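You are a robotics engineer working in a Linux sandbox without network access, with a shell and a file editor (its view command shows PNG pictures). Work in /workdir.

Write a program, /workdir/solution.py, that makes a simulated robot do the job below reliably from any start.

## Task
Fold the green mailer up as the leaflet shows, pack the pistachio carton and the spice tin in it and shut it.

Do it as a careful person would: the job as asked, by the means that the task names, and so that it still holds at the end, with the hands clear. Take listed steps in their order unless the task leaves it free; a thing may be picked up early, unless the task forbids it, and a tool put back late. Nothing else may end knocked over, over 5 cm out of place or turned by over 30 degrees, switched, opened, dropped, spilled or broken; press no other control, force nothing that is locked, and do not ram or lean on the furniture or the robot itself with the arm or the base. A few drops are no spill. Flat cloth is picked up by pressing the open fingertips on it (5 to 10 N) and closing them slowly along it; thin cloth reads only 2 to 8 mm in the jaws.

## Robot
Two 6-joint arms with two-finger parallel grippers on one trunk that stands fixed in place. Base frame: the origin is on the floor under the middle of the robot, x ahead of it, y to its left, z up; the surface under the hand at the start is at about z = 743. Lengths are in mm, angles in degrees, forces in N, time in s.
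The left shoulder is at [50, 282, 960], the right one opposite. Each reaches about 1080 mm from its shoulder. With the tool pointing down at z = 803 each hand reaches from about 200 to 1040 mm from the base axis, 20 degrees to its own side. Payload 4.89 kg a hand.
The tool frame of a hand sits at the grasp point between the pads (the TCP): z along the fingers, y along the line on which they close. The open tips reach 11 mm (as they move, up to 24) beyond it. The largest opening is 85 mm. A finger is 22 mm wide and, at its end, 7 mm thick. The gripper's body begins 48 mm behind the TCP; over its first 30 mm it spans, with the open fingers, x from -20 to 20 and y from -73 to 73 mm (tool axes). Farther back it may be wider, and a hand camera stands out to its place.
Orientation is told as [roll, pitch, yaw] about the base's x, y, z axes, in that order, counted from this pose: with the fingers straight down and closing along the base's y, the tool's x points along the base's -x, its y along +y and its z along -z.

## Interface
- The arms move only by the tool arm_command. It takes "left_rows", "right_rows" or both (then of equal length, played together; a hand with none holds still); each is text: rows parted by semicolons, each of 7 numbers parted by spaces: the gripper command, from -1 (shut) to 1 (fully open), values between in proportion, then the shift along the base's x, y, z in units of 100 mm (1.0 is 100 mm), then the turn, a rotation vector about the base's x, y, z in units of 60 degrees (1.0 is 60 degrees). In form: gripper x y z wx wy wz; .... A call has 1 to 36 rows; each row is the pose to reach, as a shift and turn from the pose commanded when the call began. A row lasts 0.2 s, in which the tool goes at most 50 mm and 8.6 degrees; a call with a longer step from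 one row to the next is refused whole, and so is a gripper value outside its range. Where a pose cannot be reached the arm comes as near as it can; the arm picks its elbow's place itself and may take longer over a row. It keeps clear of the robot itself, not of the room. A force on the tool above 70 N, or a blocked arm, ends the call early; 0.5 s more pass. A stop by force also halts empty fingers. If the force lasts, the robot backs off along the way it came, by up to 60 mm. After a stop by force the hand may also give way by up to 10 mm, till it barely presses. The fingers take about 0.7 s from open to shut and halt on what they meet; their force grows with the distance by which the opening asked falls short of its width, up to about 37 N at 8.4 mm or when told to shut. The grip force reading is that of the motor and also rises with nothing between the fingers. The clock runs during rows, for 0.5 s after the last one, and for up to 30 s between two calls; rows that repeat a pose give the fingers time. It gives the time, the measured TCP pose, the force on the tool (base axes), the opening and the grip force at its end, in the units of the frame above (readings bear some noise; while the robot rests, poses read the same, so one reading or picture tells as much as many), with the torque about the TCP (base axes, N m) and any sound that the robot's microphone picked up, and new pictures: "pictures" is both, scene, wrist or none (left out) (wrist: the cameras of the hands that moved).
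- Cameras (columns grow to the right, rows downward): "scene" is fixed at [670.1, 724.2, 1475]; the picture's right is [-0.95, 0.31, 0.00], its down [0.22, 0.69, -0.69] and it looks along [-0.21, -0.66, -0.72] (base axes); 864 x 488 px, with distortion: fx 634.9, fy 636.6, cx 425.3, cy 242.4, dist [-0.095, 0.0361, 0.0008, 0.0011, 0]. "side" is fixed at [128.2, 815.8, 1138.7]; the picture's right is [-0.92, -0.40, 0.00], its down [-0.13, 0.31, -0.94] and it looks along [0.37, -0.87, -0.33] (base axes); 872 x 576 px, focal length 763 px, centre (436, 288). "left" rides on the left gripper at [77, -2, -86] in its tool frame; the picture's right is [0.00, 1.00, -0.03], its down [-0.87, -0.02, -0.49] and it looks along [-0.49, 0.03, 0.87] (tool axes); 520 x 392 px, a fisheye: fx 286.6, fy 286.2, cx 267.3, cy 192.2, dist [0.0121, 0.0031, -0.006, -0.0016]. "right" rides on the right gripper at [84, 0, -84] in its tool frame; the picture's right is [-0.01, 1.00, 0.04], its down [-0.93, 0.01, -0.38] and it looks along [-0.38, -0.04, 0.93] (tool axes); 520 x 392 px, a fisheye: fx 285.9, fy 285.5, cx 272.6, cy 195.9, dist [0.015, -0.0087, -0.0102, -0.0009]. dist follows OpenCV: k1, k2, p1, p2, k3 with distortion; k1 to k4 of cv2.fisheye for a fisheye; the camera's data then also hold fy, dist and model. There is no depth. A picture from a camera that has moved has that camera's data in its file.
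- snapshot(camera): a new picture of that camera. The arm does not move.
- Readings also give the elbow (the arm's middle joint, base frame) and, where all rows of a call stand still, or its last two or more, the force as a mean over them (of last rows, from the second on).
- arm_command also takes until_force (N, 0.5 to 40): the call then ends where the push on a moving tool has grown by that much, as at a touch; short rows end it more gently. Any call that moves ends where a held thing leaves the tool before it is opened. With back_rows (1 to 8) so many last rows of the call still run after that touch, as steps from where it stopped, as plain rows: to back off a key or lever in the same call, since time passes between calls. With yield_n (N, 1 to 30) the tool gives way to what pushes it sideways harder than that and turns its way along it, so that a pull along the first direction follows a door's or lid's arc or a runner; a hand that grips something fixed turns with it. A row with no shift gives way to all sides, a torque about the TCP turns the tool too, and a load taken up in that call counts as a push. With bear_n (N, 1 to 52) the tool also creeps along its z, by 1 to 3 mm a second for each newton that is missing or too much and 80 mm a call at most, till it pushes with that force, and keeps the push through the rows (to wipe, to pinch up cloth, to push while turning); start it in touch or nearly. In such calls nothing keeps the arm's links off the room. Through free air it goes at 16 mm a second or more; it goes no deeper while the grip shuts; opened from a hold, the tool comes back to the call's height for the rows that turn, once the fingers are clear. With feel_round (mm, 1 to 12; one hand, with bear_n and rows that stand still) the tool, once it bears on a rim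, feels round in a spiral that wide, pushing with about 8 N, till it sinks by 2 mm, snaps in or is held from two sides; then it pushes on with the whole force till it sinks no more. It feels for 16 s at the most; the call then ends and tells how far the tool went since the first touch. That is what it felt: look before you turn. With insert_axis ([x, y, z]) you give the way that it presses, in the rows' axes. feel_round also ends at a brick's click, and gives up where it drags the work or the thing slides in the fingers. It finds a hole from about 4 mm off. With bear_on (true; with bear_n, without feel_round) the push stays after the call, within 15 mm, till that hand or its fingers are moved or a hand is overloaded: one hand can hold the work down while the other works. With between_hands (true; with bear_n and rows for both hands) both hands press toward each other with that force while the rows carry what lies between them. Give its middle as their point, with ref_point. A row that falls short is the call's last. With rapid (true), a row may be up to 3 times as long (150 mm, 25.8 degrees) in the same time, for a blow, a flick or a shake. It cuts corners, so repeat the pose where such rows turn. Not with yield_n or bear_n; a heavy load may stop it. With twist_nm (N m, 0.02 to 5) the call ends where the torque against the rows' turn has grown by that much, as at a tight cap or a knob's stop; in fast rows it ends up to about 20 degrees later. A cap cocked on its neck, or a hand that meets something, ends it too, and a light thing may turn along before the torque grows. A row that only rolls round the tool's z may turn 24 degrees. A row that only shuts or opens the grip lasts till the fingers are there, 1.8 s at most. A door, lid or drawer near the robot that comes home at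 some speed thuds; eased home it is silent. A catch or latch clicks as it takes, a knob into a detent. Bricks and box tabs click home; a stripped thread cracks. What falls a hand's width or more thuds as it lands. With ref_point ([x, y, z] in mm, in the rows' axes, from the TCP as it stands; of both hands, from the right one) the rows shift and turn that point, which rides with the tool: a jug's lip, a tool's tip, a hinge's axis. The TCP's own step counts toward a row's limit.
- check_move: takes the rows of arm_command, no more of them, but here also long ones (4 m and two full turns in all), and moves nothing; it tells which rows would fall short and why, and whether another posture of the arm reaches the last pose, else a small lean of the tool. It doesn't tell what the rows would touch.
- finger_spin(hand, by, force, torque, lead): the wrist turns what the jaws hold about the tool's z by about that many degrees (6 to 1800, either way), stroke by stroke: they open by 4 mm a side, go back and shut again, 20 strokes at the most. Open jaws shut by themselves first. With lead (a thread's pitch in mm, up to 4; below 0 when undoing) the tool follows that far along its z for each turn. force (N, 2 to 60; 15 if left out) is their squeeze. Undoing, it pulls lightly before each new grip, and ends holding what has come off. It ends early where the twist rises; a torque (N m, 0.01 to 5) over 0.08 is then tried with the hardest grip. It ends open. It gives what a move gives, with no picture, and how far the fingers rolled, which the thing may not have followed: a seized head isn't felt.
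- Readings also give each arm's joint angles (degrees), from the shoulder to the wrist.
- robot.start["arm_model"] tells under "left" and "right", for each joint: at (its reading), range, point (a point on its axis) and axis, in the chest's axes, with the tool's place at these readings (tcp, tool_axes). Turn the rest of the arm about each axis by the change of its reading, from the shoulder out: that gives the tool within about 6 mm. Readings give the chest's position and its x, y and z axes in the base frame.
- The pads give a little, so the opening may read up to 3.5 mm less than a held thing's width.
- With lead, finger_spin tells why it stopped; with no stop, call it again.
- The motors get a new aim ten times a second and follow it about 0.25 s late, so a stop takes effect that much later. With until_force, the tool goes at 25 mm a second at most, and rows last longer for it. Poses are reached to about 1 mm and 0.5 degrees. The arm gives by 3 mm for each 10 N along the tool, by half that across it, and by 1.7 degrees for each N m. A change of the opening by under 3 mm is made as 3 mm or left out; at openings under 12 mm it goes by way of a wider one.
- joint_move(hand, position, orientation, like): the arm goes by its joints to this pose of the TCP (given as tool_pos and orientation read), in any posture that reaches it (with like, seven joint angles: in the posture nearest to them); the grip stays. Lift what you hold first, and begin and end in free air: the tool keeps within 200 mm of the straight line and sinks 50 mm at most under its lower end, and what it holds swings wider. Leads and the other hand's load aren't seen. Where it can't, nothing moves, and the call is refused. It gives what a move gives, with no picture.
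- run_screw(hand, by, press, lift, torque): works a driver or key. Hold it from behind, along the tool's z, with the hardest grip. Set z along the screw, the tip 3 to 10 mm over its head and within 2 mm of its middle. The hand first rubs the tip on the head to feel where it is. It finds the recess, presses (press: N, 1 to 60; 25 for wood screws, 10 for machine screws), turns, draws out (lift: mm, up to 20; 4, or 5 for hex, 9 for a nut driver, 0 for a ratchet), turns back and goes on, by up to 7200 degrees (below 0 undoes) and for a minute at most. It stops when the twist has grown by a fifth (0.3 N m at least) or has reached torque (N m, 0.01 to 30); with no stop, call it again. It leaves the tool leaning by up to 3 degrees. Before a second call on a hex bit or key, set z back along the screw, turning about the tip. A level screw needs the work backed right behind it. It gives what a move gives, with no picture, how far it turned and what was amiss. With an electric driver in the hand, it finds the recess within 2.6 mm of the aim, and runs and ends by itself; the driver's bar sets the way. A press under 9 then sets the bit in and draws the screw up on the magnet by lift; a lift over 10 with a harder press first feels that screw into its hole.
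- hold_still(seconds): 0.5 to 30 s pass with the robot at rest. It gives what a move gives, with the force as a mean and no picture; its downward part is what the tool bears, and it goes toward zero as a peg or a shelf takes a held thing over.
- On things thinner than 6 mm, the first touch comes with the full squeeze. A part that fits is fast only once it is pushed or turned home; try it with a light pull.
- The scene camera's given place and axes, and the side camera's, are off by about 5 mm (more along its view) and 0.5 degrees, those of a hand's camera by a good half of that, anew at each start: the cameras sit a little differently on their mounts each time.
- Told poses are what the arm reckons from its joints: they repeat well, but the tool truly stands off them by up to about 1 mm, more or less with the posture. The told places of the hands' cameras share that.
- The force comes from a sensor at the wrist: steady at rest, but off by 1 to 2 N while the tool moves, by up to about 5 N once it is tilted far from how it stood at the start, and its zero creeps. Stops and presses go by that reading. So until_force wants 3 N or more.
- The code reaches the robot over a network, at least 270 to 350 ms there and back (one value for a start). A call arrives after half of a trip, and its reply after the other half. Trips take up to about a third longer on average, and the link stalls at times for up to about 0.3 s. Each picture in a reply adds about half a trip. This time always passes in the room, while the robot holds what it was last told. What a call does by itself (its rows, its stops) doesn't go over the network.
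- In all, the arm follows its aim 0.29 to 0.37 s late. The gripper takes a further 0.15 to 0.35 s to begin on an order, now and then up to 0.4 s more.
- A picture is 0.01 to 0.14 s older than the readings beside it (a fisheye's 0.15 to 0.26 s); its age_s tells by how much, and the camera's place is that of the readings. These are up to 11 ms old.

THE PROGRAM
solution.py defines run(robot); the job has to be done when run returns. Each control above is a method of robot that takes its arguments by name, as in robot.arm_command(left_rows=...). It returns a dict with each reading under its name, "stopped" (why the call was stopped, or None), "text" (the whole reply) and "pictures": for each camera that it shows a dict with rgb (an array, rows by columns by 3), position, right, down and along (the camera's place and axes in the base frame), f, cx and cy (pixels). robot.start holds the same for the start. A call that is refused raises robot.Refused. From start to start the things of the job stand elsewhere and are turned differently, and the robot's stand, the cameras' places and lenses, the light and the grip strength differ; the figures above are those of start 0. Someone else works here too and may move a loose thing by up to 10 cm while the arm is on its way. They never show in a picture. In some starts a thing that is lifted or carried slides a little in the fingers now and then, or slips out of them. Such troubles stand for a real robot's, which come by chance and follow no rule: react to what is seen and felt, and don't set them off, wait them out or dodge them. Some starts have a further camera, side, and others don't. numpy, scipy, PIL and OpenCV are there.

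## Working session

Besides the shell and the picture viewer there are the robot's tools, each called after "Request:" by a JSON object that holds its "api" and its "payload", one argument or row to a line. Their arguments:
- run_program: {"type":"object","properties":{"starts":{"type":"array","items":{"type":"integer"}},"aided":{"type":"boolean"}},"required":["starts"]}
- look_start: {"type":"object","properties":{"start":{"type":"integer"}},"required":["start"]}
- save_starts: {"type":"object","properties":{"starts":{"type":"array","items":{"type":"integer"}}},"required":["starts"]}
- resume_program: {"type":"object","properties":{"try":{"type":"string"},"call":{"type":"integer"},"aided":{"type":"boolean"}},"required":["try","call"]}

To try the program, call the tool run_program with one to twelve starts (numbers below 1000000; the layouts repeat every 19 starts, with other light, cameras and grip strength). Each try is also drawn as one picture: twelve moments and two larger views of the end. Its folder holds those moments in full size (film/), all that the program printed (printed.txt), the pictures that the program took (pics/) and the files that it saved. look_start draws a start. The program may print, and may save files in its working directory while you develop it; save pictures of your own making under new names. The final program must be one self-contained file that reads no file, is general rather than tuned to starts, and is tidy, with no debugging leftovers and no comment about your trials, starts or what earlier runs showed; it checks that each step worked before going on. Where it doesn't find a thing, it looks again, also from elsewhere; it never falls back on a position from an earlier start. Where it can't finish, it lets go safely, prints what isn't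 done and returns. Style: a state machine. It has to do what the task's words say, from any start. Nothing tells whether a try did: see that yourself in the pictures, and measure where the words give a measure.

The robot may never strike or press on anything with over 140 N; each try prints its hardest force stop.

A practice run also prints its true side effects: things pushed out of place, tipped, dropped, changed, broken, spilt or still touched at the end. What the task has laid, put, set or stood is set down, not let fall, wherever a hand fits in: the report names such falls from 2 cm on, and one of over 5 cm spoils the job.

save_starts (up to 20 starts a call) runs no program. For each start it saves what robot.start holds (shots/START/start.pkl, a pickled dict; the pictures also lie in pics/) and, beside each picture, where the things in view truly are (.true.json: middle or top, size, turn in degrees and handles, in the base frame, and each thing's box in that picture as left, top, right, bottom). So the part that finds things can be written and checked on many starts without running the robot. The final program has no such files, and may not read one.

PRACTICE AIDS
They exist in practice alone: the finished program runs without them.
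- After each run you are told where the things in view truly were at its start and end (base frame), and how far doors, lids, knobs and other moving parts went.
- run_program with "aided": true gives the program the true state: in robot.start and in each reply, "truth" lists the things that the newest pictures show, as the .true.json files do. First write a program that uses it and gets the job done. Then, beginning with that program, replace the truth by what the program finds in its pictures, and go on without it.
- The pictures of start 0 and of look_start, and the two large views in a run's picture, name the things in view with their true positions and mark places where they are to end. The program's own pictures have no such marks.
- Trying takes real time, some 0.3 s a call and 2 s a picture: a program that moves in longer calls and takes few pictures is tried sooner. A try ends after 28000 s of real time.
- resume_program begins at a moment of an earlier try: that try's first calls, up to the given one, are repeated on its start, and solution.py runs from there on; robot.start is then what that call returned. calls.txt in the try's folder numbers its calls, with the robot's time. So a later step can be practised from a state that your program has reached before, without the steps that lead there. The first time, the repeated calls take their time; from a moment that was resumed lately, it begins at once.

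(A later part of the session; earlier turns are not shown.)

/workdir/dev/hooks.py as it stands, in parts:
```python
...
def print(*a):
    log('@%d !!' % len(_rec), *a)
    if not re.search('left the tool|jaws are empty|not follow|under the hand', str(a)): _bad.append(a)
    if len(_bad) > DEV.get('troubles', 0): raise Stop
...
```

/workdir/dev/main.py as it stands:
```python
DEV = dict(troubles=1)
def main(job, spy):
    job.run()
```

```bash
cd /workdir && cat src/e_job.py
```

```text
# ---------------------------------------------------------------------------------------------
# The handwork
# ---------------------------------------------------------------------------------------------

AJAR = 44.0  # the lid's tilt at which its wings are inside the box
SLIP = 1.25  # the fingers' way for each unit by which they slide the card
PARK = pose(185, -60, 255, camera=-22, out=23, back=-9, grip=85)
ON_RIM = pose(97, -18, 63.5, camera=0, out=25)
TIN_SPOT, CARTON_SPOT = pose(12, 16, 8.5, back=-18), pose(0, -17, 6.5)


class Hands:
    """The handwork, in the mailer's frame."""

    def __init__(self, arms):
        self.arms = arms

    # Holding and prying ------------------------------------------------------------------------

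    def park(self, where=PARK):
        """Draws both hands back along their fingers and takes them to where they see the mailer."""
        arms = self.arms
        paths = {}
        for hand in NAME:
            here = arms.sent(hand)
            wrist = -tool_axes(*here[3:6])[:, 2]
            clear = shifted(here, *(wrist * np.clip(120 - here[2], 0, 100)))
            paths[hand] = [clear, shifted(where, grip=here[6]), where]
        arms.move_both(paths, leeway=60)
        arms.settle(*NAME)

    def let_go(self):
        """Frees whatever the jaws hold, then parks."""
        arms = self.arms
        for hand in NAME:
            if arms.opening(hand) > arms.sent(hand)[6] + 1:
                arms.move(hand, *[shifted(arms.sent(hand), grip=min(85, arms.opening(hand) + 12))] * 4, speed=40)
        try:
            self.park()
        except Failed:
            for hand in NAME:
                self.lift(hand, 120)
                arms.swing(hand, PARK)
            self.park()

    def feel_height(self, hand):
        """The table's height, felt through the blank."""
        arms = self.arms
        arms.move(hand, pose(125, 0, 60, camera=-30), pose(125, 0, 16, camera=-30))
        if not arms.move(hand, pose(125, 0, -14, camera=-30), speed=10, until_force=4):
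            raise Failed("no table under the hand")
        height = arms.frame.origin[2] + arms.at(hand)[2] - CARD
        arms.move(hand, pose(125, 0, 60, camera=-30))
        arms.settle(*NAME)
        return height

    def slide(self, spot, target):
        """Both hands press on the mailer at that spot and slide it to the target frame."""
        arms, start = self.arms, self.arms.frame
        arms.move_both(dict.fromkeys(NAME, [shifted(spot, x=20, y=-10, z=60), shifted(spot, z=8)]))
        for hand in NAME:
            self.hold(hand, spot, 10)
        frames = [Frame(start.origin + min(SLIP, 1.6 * share) * (target.origin - start.origin),
                        start.yaw + share * (target.yaw - start.yaw)) for share in np.linspace(0.1, SLIP, 10)]
        arms.move_both({hand: [arms.to_pose(hand, *arms.to_tool(hand, arms.sent(hand), frame)) for frame in frames]
                        for hand in NAME}, speed=50)
        arms.frame = frames[-1]
        arms.move_both(dict.fromkeys(NAME, [shifted(spot, z=8)]), speed=30)

    def lift(self, hand, height=90):
        here = self.arms.sent(hand)
        if here[2] < height:
            grip = min(85, 1.25 * here[6])
            self.arms.move(hand, shifted(here, z=min(20, height - here[2])), shifted(here, z=height - here[2], grip=grip))

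    def hold(self, hand, spot, force):
        """Presses the fingertips on the card with that force; the hand stands just above the spot."""
        arms = self.arms
        free = np.clip(arms.force(hand)[2], -4, 4)
        lean = spot[4:6]
        skew = -0.11 * np.sin(np.radians(2 * lean))
        target = shifted(spot, *(skew * force), -GIVE_DOWN * force)
        arms.move(hand, spot, target, speed=30)
        for _ in range(3):
            missing = force - (arms.force(hand)[2] - free)
            if abs(missing) < 0.2 * force:
                return
            target = shifted(target, z=-np.clip(GIVE_DOWN * missing, -5, 5))
            arms.move(hand, target, speed=30)
        raise Failed("the hand does not bear on the card")

    def pry(self, hand, hinge, outward, length, angle, first_push, push):
        """Lifts a flat panel by pushing at its free edge while the finger follows it upward."""
        arms = self.arms
        outward = np.asarray(outward, float)
        finger = PAD_THICKNESS if outward[1] else PAD_HALF_WIDTH

        def on_edge(radius, degrees, level):
            c, s = unit(degrees)
            point = np.append(hinge + outward * (radius * c + MID * s + finger),
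                              level + radius * s + MID * (1 - c))
            return pose(*point, camera=0)

        arms.move(hand, on_edge(length + 9, 0, 80), on_edge(length + 9, 0, 8))
        free = arms.force(hand)
        arms.move(hand, on_edge(length + 7, 0, -2.5), speed=25)
        level = arms.at(hand)[2] - 0.7
        radius = length - 1.5
        for _ in range(6):
            arms.move(hand, on_edge(radius, 0, level), speed=20)
            missing = first_push - (arms.force(hand) - free)[:2] @ outward
            if missing < 1.5:
                break
            radius -= min(2.2, GIVE_ACROSS * missing)
        else:
            return False
        radius += GIVE_ACROSS * (first_push - missing)

        def lifting(degrees):
            force = np.interp(degrees, [0, 6, 18, 40], [first_push, push, push + 3, push])
            return on_edge(radius - GIVE_ACROSS * force, degrees, level)

        for a0, a1 in ((2, 4), (6, 8), (10, 14), (16, 22), (24, 32)):
            arms.move(hand, *map(lifting, steps(a0, a1, 2)), speed=25)
        arms.move(hand, *map(lifting, steps(36, angle, 4)), speed=50)
        pressing = (arms.force(hand) - free) @ [*outward * unit(angle)[0], unit(angle)[1]]
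        path = [on_edge(radius - GIVE_ACROSS * push * np.interp(a, [0.5 * angle, angle], [0.2, 1]), a, level)
                for a in steps(angle, 0.5 * angle, 6)]
        arms.move(hand, *path, on_edge(radius + 14, 0.4 * angle, level), speed=80)
        return pressing > 2.5

    def hold_side_panel(self, hand, force=20, x=188):
        """Holds the blank by the side panel that lies flat on this hand's side."""
        spot = pose(x, 0, 5.5, camera=0, out=15, grip=56)
        self.lift(hand)
        self.arms.move(hand, shifted(spot, x=20, z=90), shifted(spot, z=8))
        self.hold(hand, spot, force)

    # The walls ---------------------------------------------------------------------------------

    def crease_back_wall(self, hand):
        """Holds the back wall flat and lifts the floor, which bends the crease between them."""
        arms, other = self.arms, -hand
        spot = touching([22, 84, 3], -Z, camera=0, out=30, back=5)
        arms.move(other, shifted(spot, z=100), shifted(spot, z=8))
        self.hold(other, spot, 32)
        return self.pry(hand, np.array([-28, HALF_DEPTH]), -Y[:2], 173.5, 54, 9, 9)

    def crease_front_wall(self, hand):
        arms, other = self.arms, -hand
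        spot = touching([22, 15, 3], -Z, camera=0, out=30, back=5)
        arms.move_both({other: [shifted(arms.sent(other), z=35)], hand: [shifted(arms.sent(hand), y=-25)]}, speed=60)
        arms.move(other, shifted(arms.sent(other), z=15), shifted(spot, y=8, z=40), shifted(spot, y=5, z=25))
        arms.move(other, shifted(spot, y=1, z=8), speed=40)
        self.hold(other, spot, 36)
        return self.pry(hand, np.array([-28, -HALF_DEPTH]), -Y[:2], 60.5, 64, 12, 14)

    def fold_front_wall(self, hand, first, angle):
        arms = self.arms

        def before(a):
            lean = np.interp(a, [90, 140], [15, 0])
            c, s = unit(a)
            steep = unit(max(a, 90 - lean))
            out, up = 60.5 * unit(a) + MID * np.array([s, -c]) - 17 * steep
            return touching(np.array([-28, -HALF_DEPTH - out, MID + up]), [0, *steep[::-1]], camera=0, back=-lean)

        start = before(first)
        arms.move(hand, shifted(start, y=-15, z=25), shifted(start, y=-10))
        arms.move(hand, start, speed=40)
        arms.move(hand, *[before(a) for a in steps(first, angle, 8)], speed=60)
        arms.move(hand, *[before(a) for a in steps(angle, 55, 12)], speed=80)
        arms.move(hand, shifted(arms.sent(hand), y=-10, z=20), shifted(arms.sent(hand), y=-10, z=80))

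    def fold_back_wall(self, hand, first, angle, last):
        arms = self.arms

        def behind(a):
            c, s = unit(a)
            radius = np.interp(a, [20, 140], [200, 212])
            x, out = np.interp(a, [8, 25], [58, 50]), np.interp(a, [110, 145], [57, 35])
            point = np.array([x, HALF_DEPTH + radius * c + MID * s, MID + radius * s - MID * c])
            return touching(point, [0, -s, c], out=out)

        start = behind(first)
        arms.move(hand, shifted(start, x=130, y=-60, z=150), shifted(start, x=70, z=100), shifted(start, x=50))
        arms.move(hand, start, speed=80)
        arms.move(hand, *[behind(a) for a in steps(first, angle, 6)], speed=110)
        arms.move(hand, *[behind(a) for a in steps(angle, last, 8)], speed=140)
        arms.move(hand, shifted(arms.sent(hand), x=130, z=30), pose(230, 0, 230, -60, 30))

    def fold_ears(self, hand, angle):
        arms = self.arms

        def outside(a, end, height):
            """end is 1 for the back ear and -1 for the front ear."""
            c, s = unit(a)
            radius = np.interp(a, [30, 90], [41, 36])
            out = np.interp(a, [60, 130], [45, 0]) if end > 0 else np.interp(a, [45, 120], [20, 0])
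            back = np.interp(a, [25, 70], [0, -24]) if end > 0 else 0
            y, z = [HALF_DEPTH, MID] + height * unit(80) + (radius * s - MID * c) * unit(170)
            return touching(np.array([90 + radius * c + MID * s, end * y, z]), [-s, -end * c, 0], out=out, back=back)

        self.lift(hand)
        for end in (1, -1):
            start = shifted(outside(0, end, 30), y=end * 26, z=-6)
            arms.move(hand, shifted(start, x=60, z=90), shifted(start, x=30, z=10), start)
            for a0, a1 in ((0, 45), (50, 90), (95, 130), (135, angle)):
                arms.move(hand, *[outside(a, end, 30 - a / 16) for a in steps(a0, a1, 12)], speed=60)
            arms.move(hand, *[outside(a, end, 14 + a / 20) for a in steps(angle, 65, 15)], speed=80)
            arms.move(hand, shifted(arms.sent(hand), x=20, z=3), shifted(arms.sent(hand), x=45, z=30))

    def hold_floor(self, hand, camera=-55):
        spot = touching([25, -4, CARD], -Z, camera=camera, out=18, back=-3.5)
        self.arms.move(hand, shifted(spot, x=30, y=-25, z=130), shifted(spot, z=8))
        self.hold(hand, spot, 30)

    def crease_side(self, hand):
        return self.pry(hand, np.array([157.0, -4]), X[:2], 64, 68, 8, 10)

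    def bend_side(self, hand, *corners):
        """Pushes on the inner wall through these pairs of the outer wall's angle and the bend above it."""
        arms = self.arms
        start = on_side(*corners[0], 46, y=-4)
        arms.move(hand, shifted(start, x=12, z=15), shifted(start, x=8))
        for first, last in zip(corners, corners[1:]):
            count = int(np.abs(np.subtract(last, first)).max() // 8) + 2
            arms.move(hand, *[on_side(*angles, 46, y=-4) for angles in np.linspace(first, last, count)], speed=70)

    def stand_side(self, hand, outer):
        """Rolls the side over once, stands its outer wall up and ends with the fingertips flat on its top."""
        arms = self.arms
        arms.move(hand, shifted(on_side(outer, 26, 46, y=-4), x=20, z=60))
        self.bend_side(hand, (outer, 26), (outer, 60), (90, 60), (90, 102), (38, 40))
        arms.move(hand, shifted(on_side(48, 55, 9), x=14), on_side(48, 55, 9), speed=60)
        arms.move(hand, *[on_side(a, 55 + (a - 48) / 3, 9) for a in steps(54, 87, 8)], speed=40)
        arms.move(hand, *[on_side(87, a, 9) for a in steps(76, 95, 8)], speed=30)

    def square_walls(self, hand):
        """Draws both walls upright by the top edges of the two ears on this hand's side."""
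        arms = self.arms
        self.lift(hand, 85)
        arms.move(hand, pose(99, 0, 85, camera=0, grip=85), pose(99, 0, 68, camera=0, grip=85))
        arms.move(hand, *[pose(x, y, z, camera=0, back=-1, grip=grip) for grip, x, y, z in (
            (85, 99, 1, 61), (70, 96, 1, 57), (54, 92, 0, 52), (38, 88, 0, 47), (26, 86, -1, 44))], speed=25)
        arms.move(hand, *[pose(87, -1, 48, camera=0, back=-1, grip=31)] * 2, speed=25)

    def crease_rim(self, hand):
        """Presses the top of the side wall half way over."""
        arms = self.arms
        top = on_side(90, 92, 9)
        arms.move(hand, top + [0, 0, -4, 0, -8, 0, 0], speed=20)
        level = arms.at(hand)[2]
        for depth in np.arange(7, 23, 1.5):
            arms.move(hand, top + [-(depth - 6) / 2.2, 0, -depth, 0, -8, 0, 0], speed=20)
            if arms.at(hand)[2] < max(level - 2.4, 67):
                break
        else:
            raise Failed("the rim of a side wall does not crease")

    def tuck_inner_wall(self, hand, loose_ears):
        """The other hand swings the inner wall down, this one presses its tabs into the floor."""
        arms, other = self.arms, -hand

        def against(a, lift=0.0):
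            c, s = unit(a)
            x, z = [-87, 66 + lift] + 50 * np.array([c, -s]) + MID * np.array([s, c])
            return touching(np.array([x, -8, z]), [-s, 0, -c], out=57)

        latched = arms.clicks + 2
        leaning = on_rim(40, 20)
        for attempt, beyond in enumerate((100, 103, 105)):
            arms.move(hand, *[on_rim(out, 12) for out in (0, 10, 20, 30)], speed=30)
            if attempt and loose_ears:
                self.square_walls(other)
            arms.move(hand, leaning, speed=30)
            self.lift(other, 100)
            arms.move(other, pose(70, -20, 130, -45, 25), shifted(against(10), x=40, z=50), against(0))
            if attempt == 2 or arms.move(other, *map(against, steps(10, 70, 10)), speed=25, until_force=12):
                # A wall that leans in over the inner wall springs back once the ears are eased.
                arms.move(other, against(30), against(0), speed=60)
                arms.move(hand, shifted(leaning, x=7), shifted(leaning, x=7), shifted(leaning, x=2), speed=20)
                arms.move(other, *map(against, steps(10, 70, 10)), speed=40)
            arms.move(other, against(80, 1), against(90, 3.5), against(beyond, 4), speed=25)
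            arms.move(hand, *[on_rim(out, 15) for out in (30, 20, 10)], on_rim(0, 25), speed=30)
            arms.move_both({hand: [on_rim(0, 58)], other: [against(beyond - 3, -2)]}, speed=15)
            arms.move(other, against(70), against(10), shifted(against(10), x=40, z=55), pose(70, -20, 140, -70, 30))
            if arms.clicks >= latched:
                break
        arms.move(hand, on_rim(0, -20), shifted(on_rim(0, 0), x=50, y=-15, z=25), speed=60)
        return arms.clicks >= latched

    # The contents ------------------------------------------------------------------------------

    def pick_up(self, hand, spot):
        """Takes the carton or the tin with no more squeeze than it needs. Returns its width."""
        arms = self.arms
        arms.move(hand, shifted(spot, z=60, grip=85), shifted(spot, z=25, grip=85))
        if arms.move(hand, shifted(spot, z=4, grip=85), speed=25, until_force=6):
            raise Failed("a finger came down on something")
        for grip in np.arange(62, 38, -3.1):
            arms.move(hand, *[shifted(spot, grip=grip)] * 3, speed=40)
            if arms.reading[NAME[hand] + "_gripper_force"] > 14:
                break
        else:
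            raise Failed("the jaws are empty")
        arms.move(hand, shifted(spot, z=14, grip=grip), speed=60, carrying=True)
        return arms.opening(hand)

    def set_down(self, hand, spot, over):
        """Carries what the hand holds to the spot, the last stretch at that height, and lets go there."""
        arms = self.arms
        here = arms.sent(hand)
        spot = shifted(spot, grip=here[6])
        if here[0] > 220 > spot[0]:
            here = shifted(spot, x=220 - spot[0], y=-15, z=12)
        arms.move(hand, here, shifted(here, z=spot[2] + over - here[2]), shifted(spot, z=over), carrying=True)
        arms.move(hand, shifted(spot, z=9), speed=70, carrying=True)
        arms.move(hand, spot, speed=15, carrying=True, until_force=5)
        loose = shifted(arms.sent(hand), grip=arms.opening(hand) + 9)
        arms.move(hand, *[loose] * 4, speed=40)
        arms.move(hand, shifted(loose, z=30), speed=50)

    def push_tin_aside(self, hand, x, y, width):
        start = pose(x - width / 2 - 16, np.clip(y, -16, 16), 10, back=np.interp(y, [-16, 16], [0, -18]))
        end = shifted(start, x=75 - width - PAD_THICKNESS - start[0])
        self.arms.move(hand, shifted(start, y=-25, z=110), shifted(start, y=-8, z=30))
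        self.arms.move(hand, start, end, speed=50)
        self.arms.move(hand, shifted(end, x=-8), shifted(end, x=-8, y=-20, z=90))

    # The lid -----------------------------------------------------------------------------------

    def hold_rim(self, hand, force=22):
        self.arms.move(hand, shifted(ON_RIM, x=45, y=-15, z=50), shifted(ON_RIM, z=8))
        self.hold(hand, ON_RIM, force)

    def crease_flap(self, hand):
        """Takes the flap by its faces and bends it forward."""
        arms = self.arms

        def on_flap(angle, grip=0, radius=24):
            tilt = np.interp(angle, [0, 60], [4, -4])
            c, s = unit(angle)
            return pose(15, *on_lid(tilt, LID + radius * c, radius * s), camera=0, back=-tilt - angle, grip=grip)

        arms.move(hand, shifted(on_flap(0, 60, 75), x=190, y=-20), on_flap(0, 60, 75))
        arms.move(hand, on_flap(0, 60), speed=80)
        arms.move(hand, *[on_flap(0)] * 3, speed=50)
        for a0, a1 in ((0, 30), (36, 68)):
            arms.move(hand, *map(on_flap, steps(a0, a1, 6)), speed=40)
        arms.move(hand, *map(on_flap, steps(62, 36, 8)), *[on_flap(36, 50)] * 3, speed=60)
        clear = on_flap(36, 50, 80)
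        arms.move(hand, clear, shifted(clear, x=190))

    def tuck_wings(self):
        """Each hand takes a wing, turns it in and leads it inside the side wall."""
        arms = self.arms

        def both(path, **options):
            return arms.move_both({LEFT: path, RIGHT: path}, **options)

        both([shifted(on_wing(0, 4, 50, 50), x=40), on_wing(0, 4, 50, 50)])
        both([on_wing(0, 4, 50)], speed=80)
        both([on_wing(0, 4)] * 3, speed=50)
        for a0, a1 in ((0, 60), (65, 94)):
            both([on_wing(a, 4) for a in steps(a0, a1, 6)], speed=40)
        both([on_wing(94, a) for a in steps(4, AJAR, 5)] + [on_wing(89, AJAR)], speed=40)

    def leave_wing(self, hand):
        self.arms.move(hand, *[on_wing(89, AJAR, 16)] * 3, speed=40)
        clear = on_wing(89, AJAR, 16, 38)
        self.arms.move(hand, clear, clear + [90, 0, 5, 0, 0, 16, 0], speed=80, leeway=25)

    def shut_lid(self, hand):
        """Takes lid and flap between the fingertips, leads the flap in and presses the lid down."""
        arms = self.arms

        def astride(tilt, angle):
            c, s = unit(angle)
            rear = on_lid(tilt, LID - 32, -MID)
            span = rear - on_lid(tilt, LID + 34 * c + MID * s, 34 * s - MID * c)
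            grip, lean = np.linalg.norm(span), np.degrees(np.arctan2(span[1], span[0]))
            return pose(20, *(rear - grip / 2 * unit(lean)), camera=0, back=-lean, grip=grip)

        def on_top(tilt, lean, depth=0.0):
            y, z = on_lid(tilt, LID - 32, -MID) - 30 * unit(lean)
            return pose(20, y, z - depth, camera=0, back=-lean, grip=60)

        self.leave_wing(hand)
        start = astride(AJAR, 38)
        arms.move(hand, shifted(start, x=150, z=70), shifted(start, z=45))
        arms.move(hand, start, speed=50)
        self.leave_wing(-hand)
        arms.move(-hand, pose(170, -30, 120, camera=0, out=25))
        self.hold_rim(-hand)
        for tilt, angle in ((45, 55), (46, 72), (48, 94), (50, 116), (56, 122), (62, 120), (68, 110)):
            arms.move(hand, astride(tilt, angle), speed=30)
        for tilt, lean, depth in ((70, 25, 0), (78, 12, 0), (84, 5, 0), (90, 0, 0), (90, -3, 4), (90, -3, 8)):
            arms.move(hand, on_top(tilt, lean, depth), speed=30)
        arms.move(hand, on_top(90, 0, -50), speed=50)


def on_item(hand, item, place, frame):
    """The jaws on the tin or, off its middle, on the carton."""
    x, y, _ = frame.from_base(place.origin) * [hand, 1, 1]
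    if item == TIN:
        camera = np.interp(x, [150, 260, 330], [-10, -90, -150])
        return pose(x, y, 6, camera, *(18 * unit(camera)))
    camera = wrap(hand * (place.yaw - frame.yaw) + 35, 180) - 35
    return pose(*([x, y] + 20 * unit(camera)), 4, camera)


def on_wing(angle, tilt, grip=0.0, above=0.0):
    """The jaws on a wing that is turned in by angle."""
    axes = turn(X, tilt) @ turn(Z, -angle) @ turn(Y, 12) @ turn(Z, 180) @ DOWN
    c, s = unit(angle)
    tip = np.array([82 + 38 * c, *on_lid(tilt, 71, 38 * s)]) - above * axes[:, 2]
    return pose(*tip, *tool_angles(axes), grip)


def on_lid(tilt, along, inward):
    """y and z of a point that lies so far along the lid and inside it; tilt counts from upright."""
    return np.array([HALF_DEPTH + 1, WALL + MID]) + along * unit(90 + tilt) + inward * unit(180 + tilt)


def on_side(outer, bend, radius, y=-16):
    """The fingertips' inner corner on the outside of an inner wall, radius from its crease."""
    a = outer + bend
    lean = np.interp(a, [120, 165], [15, 0])
    c, s = unit(a)
    edge = [HALF_LENGTH, MID] + 61 * unit(outer) + 7 * unit(outer + 10) + 62 * unit(a) + MID * np.array([s, -c])
    x, z = edge - (62 - radius) * unit(max(a, 90 - lean)) + PAD_HALF_WIDTH * unit(-lean)
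    return pose(x, y, z, camera=0, out=lean)


def on_rim(out, force):
    """The fingertips rolled on the half-creased rim of a side wall to that lean."""
    x, z = np.array([86.5, 67]) - 1.5 * unit(-out)
    return pose(x - 0.11 * force * np.sin(np.radians(2 * out)), -16, z - GIVE_DOWN * force, camera=0, out=out)
```

```bash
cd /workdir && cat dev/hooks.py; cat mk full; cat dev/logs.sh; cat dev/res.py; cat dev/vis.py; ls runs | tail -20; which pyflakes; python3 -m pyflakes --version
```

```text
# ---- dev hooks
import sys, pickle, builtins, re, traceback
np.set_printoptions(suppress=True, linewidth=200)
_log = open('log.txt', 'w'); _rec = []
def log(*a): builtins.print(*a, file=_log, flush=True)
SHORT = {'front wall':'F','back wall':'B','lid':'Lid','tuck flap':'T','left lid wing':'WL','right lid wing':'WR','left front ear':'eFL','right front ear':'eFR','left back ear':'eBL','right back ear':'eBR','left outer wall':'oL','left wall top':'tL','left inner wall':'iL','right outer wall':'oR','right wall top':'tR','right inner wall':'iR'}
class Spy:
    def __init__(s, robot):
        s.r = robot; s.start = robot.start; s.Refused = robot.Refused; s.job = None; s.T = {}; s.n = 0; s.take(robot.start)
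    def take(s, rep):
        s.now = {o['name'].replace('green mailer ', ''): o for o in rep.get('truth') or []}; s.T.update(s.now)
    def __getattr__(s, name):
        def call(**kw):
            rep = getattr(s.r, name)(**kw); s.take(rep); s.n += 1
            f = sys._getframe(1); tags = []
            while f:
                if f.f_code.co_name not in ('move', 'move_both', 'run', 'main', '<lambda>') and f.f_globals is globals(): tags.append(f.f_code.co_name)
                f = f.f_back
            a = s.job.arms
            for l in rep['text'].split('\n'):
                if 'out of reach' in l: log('@%d' % s.n, tags[:1], l[:5], l[50:190])
            _rec.append(dict(n=s.n, call=name, tag='<'.join(tags[:2]), hands=[h for h in NAME if NAME[h] + '_rows' in kw], frame=(a.frame.origin.copy(), a.frame.yaw), cam=kw.get('camera'), truth=s.now,
                rep={k: v for k, v in rep.items() if k not in ('pictures', 'truth')}))
            return rep
        return call
def true_frame(spy, z=None):
    T = spy.now; m = T['green mailer']
    src = [(0, 0)]; dst = [m['centre'][:2]]
    for n, p in (('front wall', (0, -56.5)), ('back wall', (0, 56.5)), ('left outer wall', (-93.2, 0)), ('right outer wall', (93.2, 0))):
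        if n in T: src.append(p); dst.append(T[n]['pivot'][:2])
    src = np.array(src, float); dst = np.array(dst); yaw = m['yaw']
    if len(src) > 2:
        a = (src - src.mean(0)) @ [1, 1j]; b = (dst - dst.mean(0)) @ [1, 1j]
        yaw = (yaw + 2 * np.degrees(np.angle((b * a.conj()).sum()))) / 3
    o = (dst - src @ turn(Z, yaw)[:2, :2].T).mean(0)
    return Frame([*o, m['foot_top_z'][0] - .3 if z is None else z], yaw)
MINE = {'floor':'tip','front':'F','back':'B','lid':'Lid','flap':'T', **{n+' '+k: v+n[0].upper() for n in ('left','right') for k,v in (('front ear','eF'),('back ear','eB'),('wing','W'),('outer','o'),('top','t'),('inner','i'))}}
class Stop(BaseException): pass
def print(*a):
    log('@%d !!' % len(_rec), *a)
    if not re.search('left the tool|jaws are empty|not follow|under the hand', str(a)): _bad.append(a)
    if len(_bad) > DEV.get('troubles', 0): raise Stop
_bad = []; _looks = []
def _looked(job, match):
    spy = job.robot; sh = job.shape; out = '@%d %s m%.2f' % (spy.n, list(job.tries)[-1] if job.tries else '', match)
    T = {}
    for r in _rec[-2:]: T.update(r['truth'])
    if 'green mailer' in T:
        spy.now = T; t = true_frame(spy); e = t.from_base(frame_of(sh).origin)
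        out += ' err %.1f %.1f %.1f y%.1f' % (*e, sh['yaw'] - t.yaw)
    A = {SHORT[n]: o['now'] for n, o in T.items() if n in SHORT}
    for n, k in MINE.items():
        if k in A and abs(A[k] - sh[n]) > 3: out += ' %s=%.0f(%.0f!)' % (k, sh[n], A[k])
        elif n in getattr(job, 'expected', {}): out += ' %s=%.0f%s' % (k, sh[n], '' if k in A or not A else '?')
    log(out); _looks.append(dict(n=spy.n, shape=dict(sh), mounts=dict(job.eyes.mounts), expected=dict(getattr(job, 'expected', {})), table=job.table and (job.table.origin.tolist(), job.table.yaw), extra=dict(widths=dict(job.widths), tin=job.tin), work=job.workplace and (job.workplace.origin.tolist(), job.workplace.yaw)))
def _found(job, item, place):
    o = job.robot.T.get(item); out = '  %s %.2f' % (item[:5], job.eyes.item_score)
    if place: out += ' at %s' % job.arms.frame.from_base(place.origin)[:2].round()
    if o and place: out += ' err %s %.0f' % ((place.origin - o['centre'])[:2].round(), wrap(place.yaw - o['yaw']) * (item == CARTON))
    log(out)
Job.looked = _looked; Job.found = _found
def run(robot):
    spy = Spy(robot); job = spy.job = Job(spy)
    try: main(job, spy)
    except Stop: pass
    except Exception: log(traceback.format_exc()[-900:])
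    pickle.dump(_rec, open('rec.pkl', 'wb')); pickle.dump(_looks, open('looks.pkl', 'wb'))
#!/bin/bash
cd /workdir; cat src/[a-y]_*.py dev/hooks.py dev/main.py > solution.py; python3 -m py_compile solution.py
#!/bin/bash
cd /workdir; printf 'DEV = dict(troubles=%s)\ndef main(job, spy):\n    job.run()\n' ${1:-0} > dev/main.py; ./mk
#!/bin/bash
# logs.sh N : logs of the last N runs
cd /workdir; for d in $(ls -d runs/* | tail -${1:-1}); do echo "== $d"; cat $d/log.txt | cut -c1-230 | tail -${2:-40}; done
"""res.py RUN CALL 'python body' [troubles] -> writes dev/main.py that restores the estimate and runs body"""
import sys,pickle; sys.path.insert(0,'/workdir/dev'); import show
d=show.rundir(sys.argv[1]); looks=pickle.load(open(d+'/looks.pkl','rb')); rec=pickle.load(open(d+'/rec.pkl','rb'))
n=int(sys.argv[2]); off=len([l for l in open(d+'/calls.txt') if l[0].isdigit()])-len(rec)
l=[l for l in looks if l['n']<=n][-1]; w=l['work'] or looks[-1]['work']; w1=[k for k in looks if k['work']][0]['work']; fl=lambda D:{k:round(float(v),3) for k,v in D.items()}
open('/workdir/dev/main.py','w').write('''DEV = dict(troubles=%s)
def main(job, spy):
    arms, hands = job.arms, job.hands
    job.shape.update(%r); job.eyes.mounts.update(%r); job.expected = %r; job.workplace = Frame(*%r); job.table = %s; job.__dict__.update(%r); arms.frame = frame_of(job.shape); job.looked(1)
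    %s
'''%(sys.argv[4] if len(sys.argv)>4 else 0,fl(l['shape']),fl(l['mounts']),l['expected'],w,'Frame(*%r)'%(looks[-1]['table'],) if 'table' in looks[-1] else 'Frame(*%r).moved(y=-152)'%(w1,),l.get('extra',{}),sys.argv[3].strip().replace('\n','\n    ')))
print('resume',d,'call',n+off)
import sys,pickle,time,glob,json
sys.path.insert(0,'/workdir/dev')
exec(''.join(open(f).read() for f in sorted(glob.glob('/workdir/src/[a-y]_*.py'))))
exec(open('/workdir/dev/hooks.py').read().replace("open('log.txt', 'w')","sys.stdout"))
import lay
from PIL import Image
def toolof(s,n): return (np.array(s[n+'_tool_pos']),Rotation.from_euler('xyz',s[n+'_orientation'],degrees=True).as_matrix()@DOWN) if n in('left','right') else None
def tframe(T):
    class S: now={k.replace('green mailer ',''):v for k,v in T.items()}
    return true_frame(S)
def overlay(e,v,scale=.5):
    im=np.clip(v.rgb,0,255).astype(np.uint8).copy()
    im[np.abs(v.distance[...,0])<.6]=(255,255,0)
    if v in e.debug:
        for p,er,w in zip(*e.debug[v]): cv2.circle(im,tuple(np.round(p).astype(int)),2,(0,0,255) if w>0 else (255,0,0),-1)
    return cv2.resize(im,None,fx=scale,fy=scale,interpolation=cv2.INTER_AREA)
def save(ims,cols):
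    h=max(i.shape[0] for i in ims); w=max(i.shape[1] for i in ims); W=np.zeros((h*((len(ims)+cols-1)//cols),w*cols,3),np.uint8)
    for k,i in enumerate(ims): W[k//cols*h:k//cols*h+i.shape[0],k%cols*w:k%cols*w+i.shape[1]]=i
    Image.fromarray(W).save('/workdir/v/a.png')
import cam, show
def load(run):
    """views by call number, looks, truth by call number"""
    d=show.rundir(run); rec=pickle.load(open(d+'/rec.pkl','rb')); looks=pickle.load(open(d+'/looks.pkl','rb'))
    snaps=[r for r in rec if r['call']=='snapshot']; files=sorted(glob.glob(d+'/pics/*.png'))[-len(snaps):]; V={}; TT={}; T={}; last=None
    for r in rec:
        T=T|r['truth']; TT[r['n']]=T
        if r['call']!='snapshot': last=r['rep']; continue
        f=files.pop(0); assert r['cam'] in f
        V[r['n']]=(r['cam'],f,toolof(last,r['cam']) if last else None)
    return V,looks,TT
def mkview(t): return View(t[0],cam.load(t[1]),t[2])
def eyes_at(looks,n):
    l=([l for l in looks if l['n']<=n] or looks[:1])[-1]; e=Eyes(); e.shape.update(l['shape']); e.mounts.update(l['mounts']); return e
print=builtins.print
036_start8
037_start1
037_start14
038_start1
038_start14
039_start1
040_start1
041_start1
042_start1
043_start0
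043_start14
043_start2
043_start5
043_start8
043_start9
044_start0
045_start14
045_start2
045_start7
045_start8which: no pyflakes in (/usr/local/sbin:/usr/local/bin:/usr/sbin:/usr/bin:/sbin:/bin)
python3.13: No module named pyflakes
```

```bash
cd /workdir && cat > dev/lint.py <<'E'
"""undefined / unused names in the src build"""
import ast,glob,builtins,sys,re
src=''.join(open(f).read() for f in sorted(glob.glob('/workdir/src/[a-y]_*.py'))) if len(sys.argv)<2 else open(sys.argv[1]).read()
import symtable
top=symtable.symtable(src,'s','exec'); G={s.get_name() for s in top.get_symbols() if s.is_assigned() or s.is_imported() or s.is_namespace()}
used=set()
def walk(t):
    for s in t.get_symbols():
        if s.is_global() and s.is_referenced():
            used.add(s.get_name())
            if s.get_name() not in G and not hasattr(builtins,s.get_name()): print('undefined',s.get_name(),'in',t.get_name())
    for c in t.get_children(): walk(c)
walk(top)
print('unused globals',G-used-{'run'})
tree=ast.parse(src); attrs={n.attr for n in ast.walk(tree) if isinstance(n,ast.Attribute) and isinstance(n.ctx,ast.Load)}
for c in [n for n in ast.walk(tree) if isinstance(n,ast.ClassDef)]:
    defs={f.name for f in c.body if isinstance(f,ast.FunctionDef)}
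    stored={n.attr for n in ast.walk(c) if isinstance(n,ast.Attribute) and isinstance(n.ctx,ast.Store)}
    for d in defs|stored:
        if d not in attrs and not d.startswith('__'): print('unused',c.name,d)
    for n in ast.walk(c):
        if isinstance(n,ast.Attribute) and isinstance(n.value,ast.Name) and n.value.id=='self' and n.attr not in defs|stored: print('no attr',c.name,n.attr)
for f in [n for n in ast.walk(tree) if isinstance(n,ast.FunctionDef)]:
    st={n.id for n in ast.walk(f) if isinstance(n,ast.Name) and isinstance(n.ctx,ast.Store)}|{a.arg for a in f.args.args}; ld={n.id for n in ast.walk(f) if isinstance(n,ast.Name) and isinstance(n.ctx,ast.Load)}
    if st-ld-{'_','self'}: print('unused local',f.name,st-ld-{'_','self'})
print('long lines',[i+1 for i,l in enumerate(src.split('\n')) if len(l)>120])
E
python3 dev/lint.py; dev/logs.sh 4
```

```text
undefined log in find_mailer
undefined TIN_ASIDE in push_tin_aside
unused globals {'optimize', 'along_outline', 'at_heights', 'FLAP', 'ndimage'}
unused Eyes item_score
no attr Eyes debug
no attr Job looked
no attr Job found
no attr Job looked
no attr Job found
long lines [426, 690, 1249]
== runs/045_start14
@25 find mailer m0.98 err 0.2 0.3 -0.1 y0.1
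edge -101.0 170.0 0.22
  pista 0.84 at [-201.  253.] err [-0. -0.] 0
@30 !! square blank: a finger came down on something
@36 square blank m0.97 err 0.1 0.3 -0.1 y-0.0
  pista 0.80 at [-294.  257.] err [ 0. -1.] -1
@63 square blank m0.98 err 0.2 0.4 -0.1 y0.0
  spice 0.94 at [ 181. -172.] err [ 1. -3.] 0
@95 square blank m0.97 err -0.1 0.3 -0.1 y0.0
@107 square blank m0.98 err -0.7 0.5 -0.1 y0.3
@118 square blank m0.96 err -0.3 0.7 -0.1 y0.1
@152 crease walls m0.99 err -0.5 0.6 -0.1 y0.3 tip=0? F=25(29!) B=17? Lid=1?
@177 fold walls m0.90 err -0.2 0.5 -0.1 y0.3 tip=0? F=74? B=67? Lid=1?
@187 move away m0.90 err -0.3 1.0 -0.1 y0.4
@238 fold ears m0.93 err -0.3 1.0 -0.1 y0.2 F=72? B=69? eFL=69(73!) eBL=59(70!) eFR=78(74!) eBR=72
@260 raise left side m0.91 err -0.8 0.8 -0.1 y0.3 B=63? eFL=69(73!) eBL=58(70!) oL=35 iL=25(29!) eFR=78(74!)
@281 raise right side m0.84 err -0.6 0.5 -0.1 y0.0 B=61? eFL=69(73!) eBL=57(70!) WL=3(0!) iL=25(29!) eFR=78(74!) oR=37 iR=25(28!)
@316 tuck left side m0.82 err 1.2 0.3 -0.1 y0.5 B=84? oR=24
@346 tuck right side m0.82 err 0.3 -0.9 -0.1 y0.7 iR=90(87!)
  spice 0.93 at [ 279. -177.] err [-2.  0.] -0
@362 ['pick_up'] right arm can: row 1 (row 1: the arm would meet the robot's body; short by 6.0 mm and 0.0 degrees)
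@363 ['pick_up'] right arm can: row 1 (row 1: the arm would meet the robot's body; short by 38.0 mm and 1.0 degrees)
@364 ['pick_up'] right arm can: row 1 (row 1: the arm would meet the robot's body; short by 13.0 mm and 0.0 degrees)
@365 ['pick_up'] right arm can: row 1 (row 1: the arm would meet the robot's body; short by 27.0 mm and 0.0 degrees)
@366 ['pick_up'] right arm can: row 1 (row 1: the arm would meet the robot's body; short by 20.0 mm and 0.0 degrees)
@367 ['pick_up'] right arm can: row 1 (row 1: the arm would meet the robot's body; short by 20.0 mm and 0.0 degrees)
@367 !! pack tin: a hand does not reach its place
== runs/045_start2
@25 find mailer m0.98 err 0.5 0.0 -0.1 y0.1
edge -81.0 226.0 0.24
@36 square blank m0.99 err 0.1 0.1 -0.1 y-0.3
@73 crease walls m0.99 err 0.2 -0.1 -0.1 y-0.2 tip=0? F=23(27!) B=17? Lid=0?
@100 fold walls m0.90 err -0.0 0.1 -0.1 y0.1 tip=0? F=68? B=68? Lid=1?
  spice 0.92 at [284. -22.] err [-1. -0.] 0
@126 move away m0.90 err -0.2 0.2 -0.1 y0.0 eBL=3(-1!)
@136 move away m0.96 err 0.5 -0.1 -0.1 y0.1
@188 fold ears m0.96 err 0.5 -0.3 -0.1 y0.0 F=72? B=67? eFL=78(74!) eBL=100(72!) eFR=74 eBR=72
@209 raise left side m0.90 err 0.3 -0.0 -0.1 y-0.1 B=63? eFL=78(74!) eBL=100(72!) oL=35 iL=31
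@231 raise right side m0.90 err -0.1 -0.9 -0.1 y0.1 B=62? eFL=78(74!) eBL=100(72!) oR=39 iR=28
@265 tuck left side m0.79 err 1.1 -0.1 -0.1 y0.2 B=84? iL=90(87!) eFR=74(78!) oR=31
@295 tuck right side m0.76 err 0.6 -1.3 -0.1 y0.2 WL=-3(0!) iL=90(87!)
  spice 0.92 at [ 309. -124.] err [-1.  0.] 0
  spice 0.93 at [12. 16.] err [-1. -0.] -0
@330 pack tin m0.82 err 0.7 -1.5 -0.1 y0.3 Lid=2(-1!) iL=90(87!)
Traceback (most recent call last):
  File "solution.py", line 1439, in run
    try: main(job, spy)
         ~~~~^^^^^^^^^^
  File "solution.py", line 1445, in main
    job.run()
    ~~~~~~~^^
  File "solution.py", line 1093, in run
    state = state()
  File "solution.py", line 1347, in push_tin_aside
    if abs(x) < TIN_ASIDE:
                ^^^^^^^^^
NameError: name 'TIN_ASIDE' is not defined

== runs/045_start7
@25 find mailer m0.99 err 0.4 0.1 -0.6 y0.1
edge -100.0 190.0 0.24
@37 !! square blank: the pistachio carton is not in sight
@43 square blank m0.99 err 0.2 0.0 -0.6 y0.1
@55 !! square blank: the pistachio carton is not in sight
== runs/045_start8
@14 ['park'] left  rm can: row 19 (row 19: joint 6 at its end (1 is at the shoulder); short by 3.0 mm and 5.0 degrees)
@15 ['park'] left  rm can: row 1 (row 1: joint 6 at its end (1 is at the shoulder); short by 3.0 mm and 5.0 degrees)
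@15 ['park'] right arm can: row 1 (row 1: joint 3 at its end (1 is at the shoulder); short by 3.0 mm and 1.0 degrees)
@16 ['park'] left  rm can: row 1 (row 1: joint 6 at its end (1 is at the shoulder); short by 3.0 mm and 5.0 degrees)
@17 ['park'] left  rm can: row 1 (row 1: joint 6 at its end (1 is at the shoulder); short by 3.0 mm and 5.0 degrees)
@18 ['park'] left  rm can: row 1 (row 1: joint 6 at its end (1 is at the shoulder); short by 6.0 mm and 5.0 degrees)
@18 ['park'] right arm can: row 1 (row 1: joint 3 at its end (1 is at the shoulder); short by 4.0 mm and 1.0 degrees)
@19 ['park'] left  rm can: row 1 (row 1: joint 6 at its end (1 is at the shoulder); short by 10.0 mm and 5.0 degrees)
@27 ['park'] right arm can: row 2 (row 2: joint 3 at its end (1 is at the shoulder); short by 13.0 mm and 2.0 degrees)
@28 ['park'] right arm can: row 1 (row 1: joint 3 at its end (1 is at the shoulder); short by 16.0 mm and 3.0 degrees)
@29 ['park'] right arm can: row 1 (row 1: joint 3 at its end (1 is at the shoulder); short by 15.0 mm and 3.0 degrees)
@30 ['park'] right arm can: row 1 (row 1: joint 3 at its end (1 is at the shoulder); short by 13.0 mm and 3.0 degrees)
@31 ['park'] right arm can: row 1 (row 1: joint 3 at its end (1 is at the shoulder); short by 28.0 mm and 5.0 degrees)
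@32 ['park'] right arm can: row 1 (row 1: joint 3 at its end (1 is at the shoulder); short by 23.0 mm and 4.0 degrees)
@32 !! find mailer: a hand does not reach its place
@33 ['park'] right arm can: row 2 (row 2: joint 3 at its end (1 is at the shoulder); short by 22.0 mm and 4.0 degrees)
@34 ['park'] right arm can: row 1 (row 1: joint 3 at its end (1 is at the shoulder); short by 21.0 mm and 4.0 degrees)
@35 ['park'] right arm can: row 1 (row 1: joint 3 at its end (1 is at the shoulder); short by 20.0 mm and 4.0 degrees)
@36 ['park'] right arm can: row 1 (row 1: joint 3 at its end (1 is at the shoulder); short by 19.0 mm and 4.0 degrees)
@37 ['park'] right arm can: row 1 (row 1: joint 3 at its end (1 is at the shoulder); short by 18.0 mm and 3.0 degrees)
@38 ['park'] right arm can: row 1 (row 1: joint 3 at its end (1 is at the shoulder); short by 17.0 mm and 3.0 degrees)
@53 ['park'] left  rm can: row 19 (row 19: joint 6 at its end (1 is at the shoulder); short by 3.0 mm and 6.0 degrees)
@54 ['park'] left  rm can: row 1 (row 1: joint 6 at its end (1 is at the shoulder); short by 4.0 mm and 6.0 degrees)
@54 ['park'] right arm can: row 1 (row 1: joint 3 at its end (1 is at the shoulder); short by 4.0 mm and 1.0 degrees)
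@55 ['park'] left  rm can: row 1 (row 1: joint 6 at its end (1 is at the shoulder); short by 3.0 mm and 5.0 degrees)
@56 ['park'] left  rm can: row 1 (row 1: joint 6 at its end (1 is at the shoulder); short by 4.0 mm and 5.0 degrees)
@56 ['park'] right arm can: row 1 (row 1: joint 3 at its end (1 is at the shoulder); short by 4.0 mm and 1.0 degrees)
@57 ['park'] left  rm can: row 1 (row 1: joint 6 at its end (1 is at the shoulder); short by 7.0 mm and 5.0 degrees)
@58 ['park'] left  rm can: row 1 (row 1: joint 6 at its end (1 is at the shoulder); short by 10.0 mm and 5.0 degrees)
@66 ['park'] right arm can: row 2 (row 2: joint 3 at its end (1 is at the shoulder); short by 14.0 mm and 3.0 degrees)
@67 ['park'] right arm can: row 1 (row 1: joint 3 at its end (1 is at the shoulder); short by 17.0 mm and 3.0 degrees)
@68 ['park'] right arm can: row 1 (row 1: joint 3 at its end (1 is at the shoulder); short by 15.0 mm and 3.0 degrees)
@69 ['park'] right arm can: row 1 (row 1: joint 3 at its end (1 is at the shoulder); short by 14.0 mm and 3.0 degrees)
@70 ['park'] right arm can: row 1 (row 1: joint 3 at its end (1 is at the shoulder); short by 13.0 mm and 2.0 degrees)
@71 ['park'] right arm can: row 1 (row 1: joint 3 at its end (1 is at the shoulder); short by 27.0 mm and 5.0 degrees)
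@71 !! find mailer: a hand does not reach its place
```

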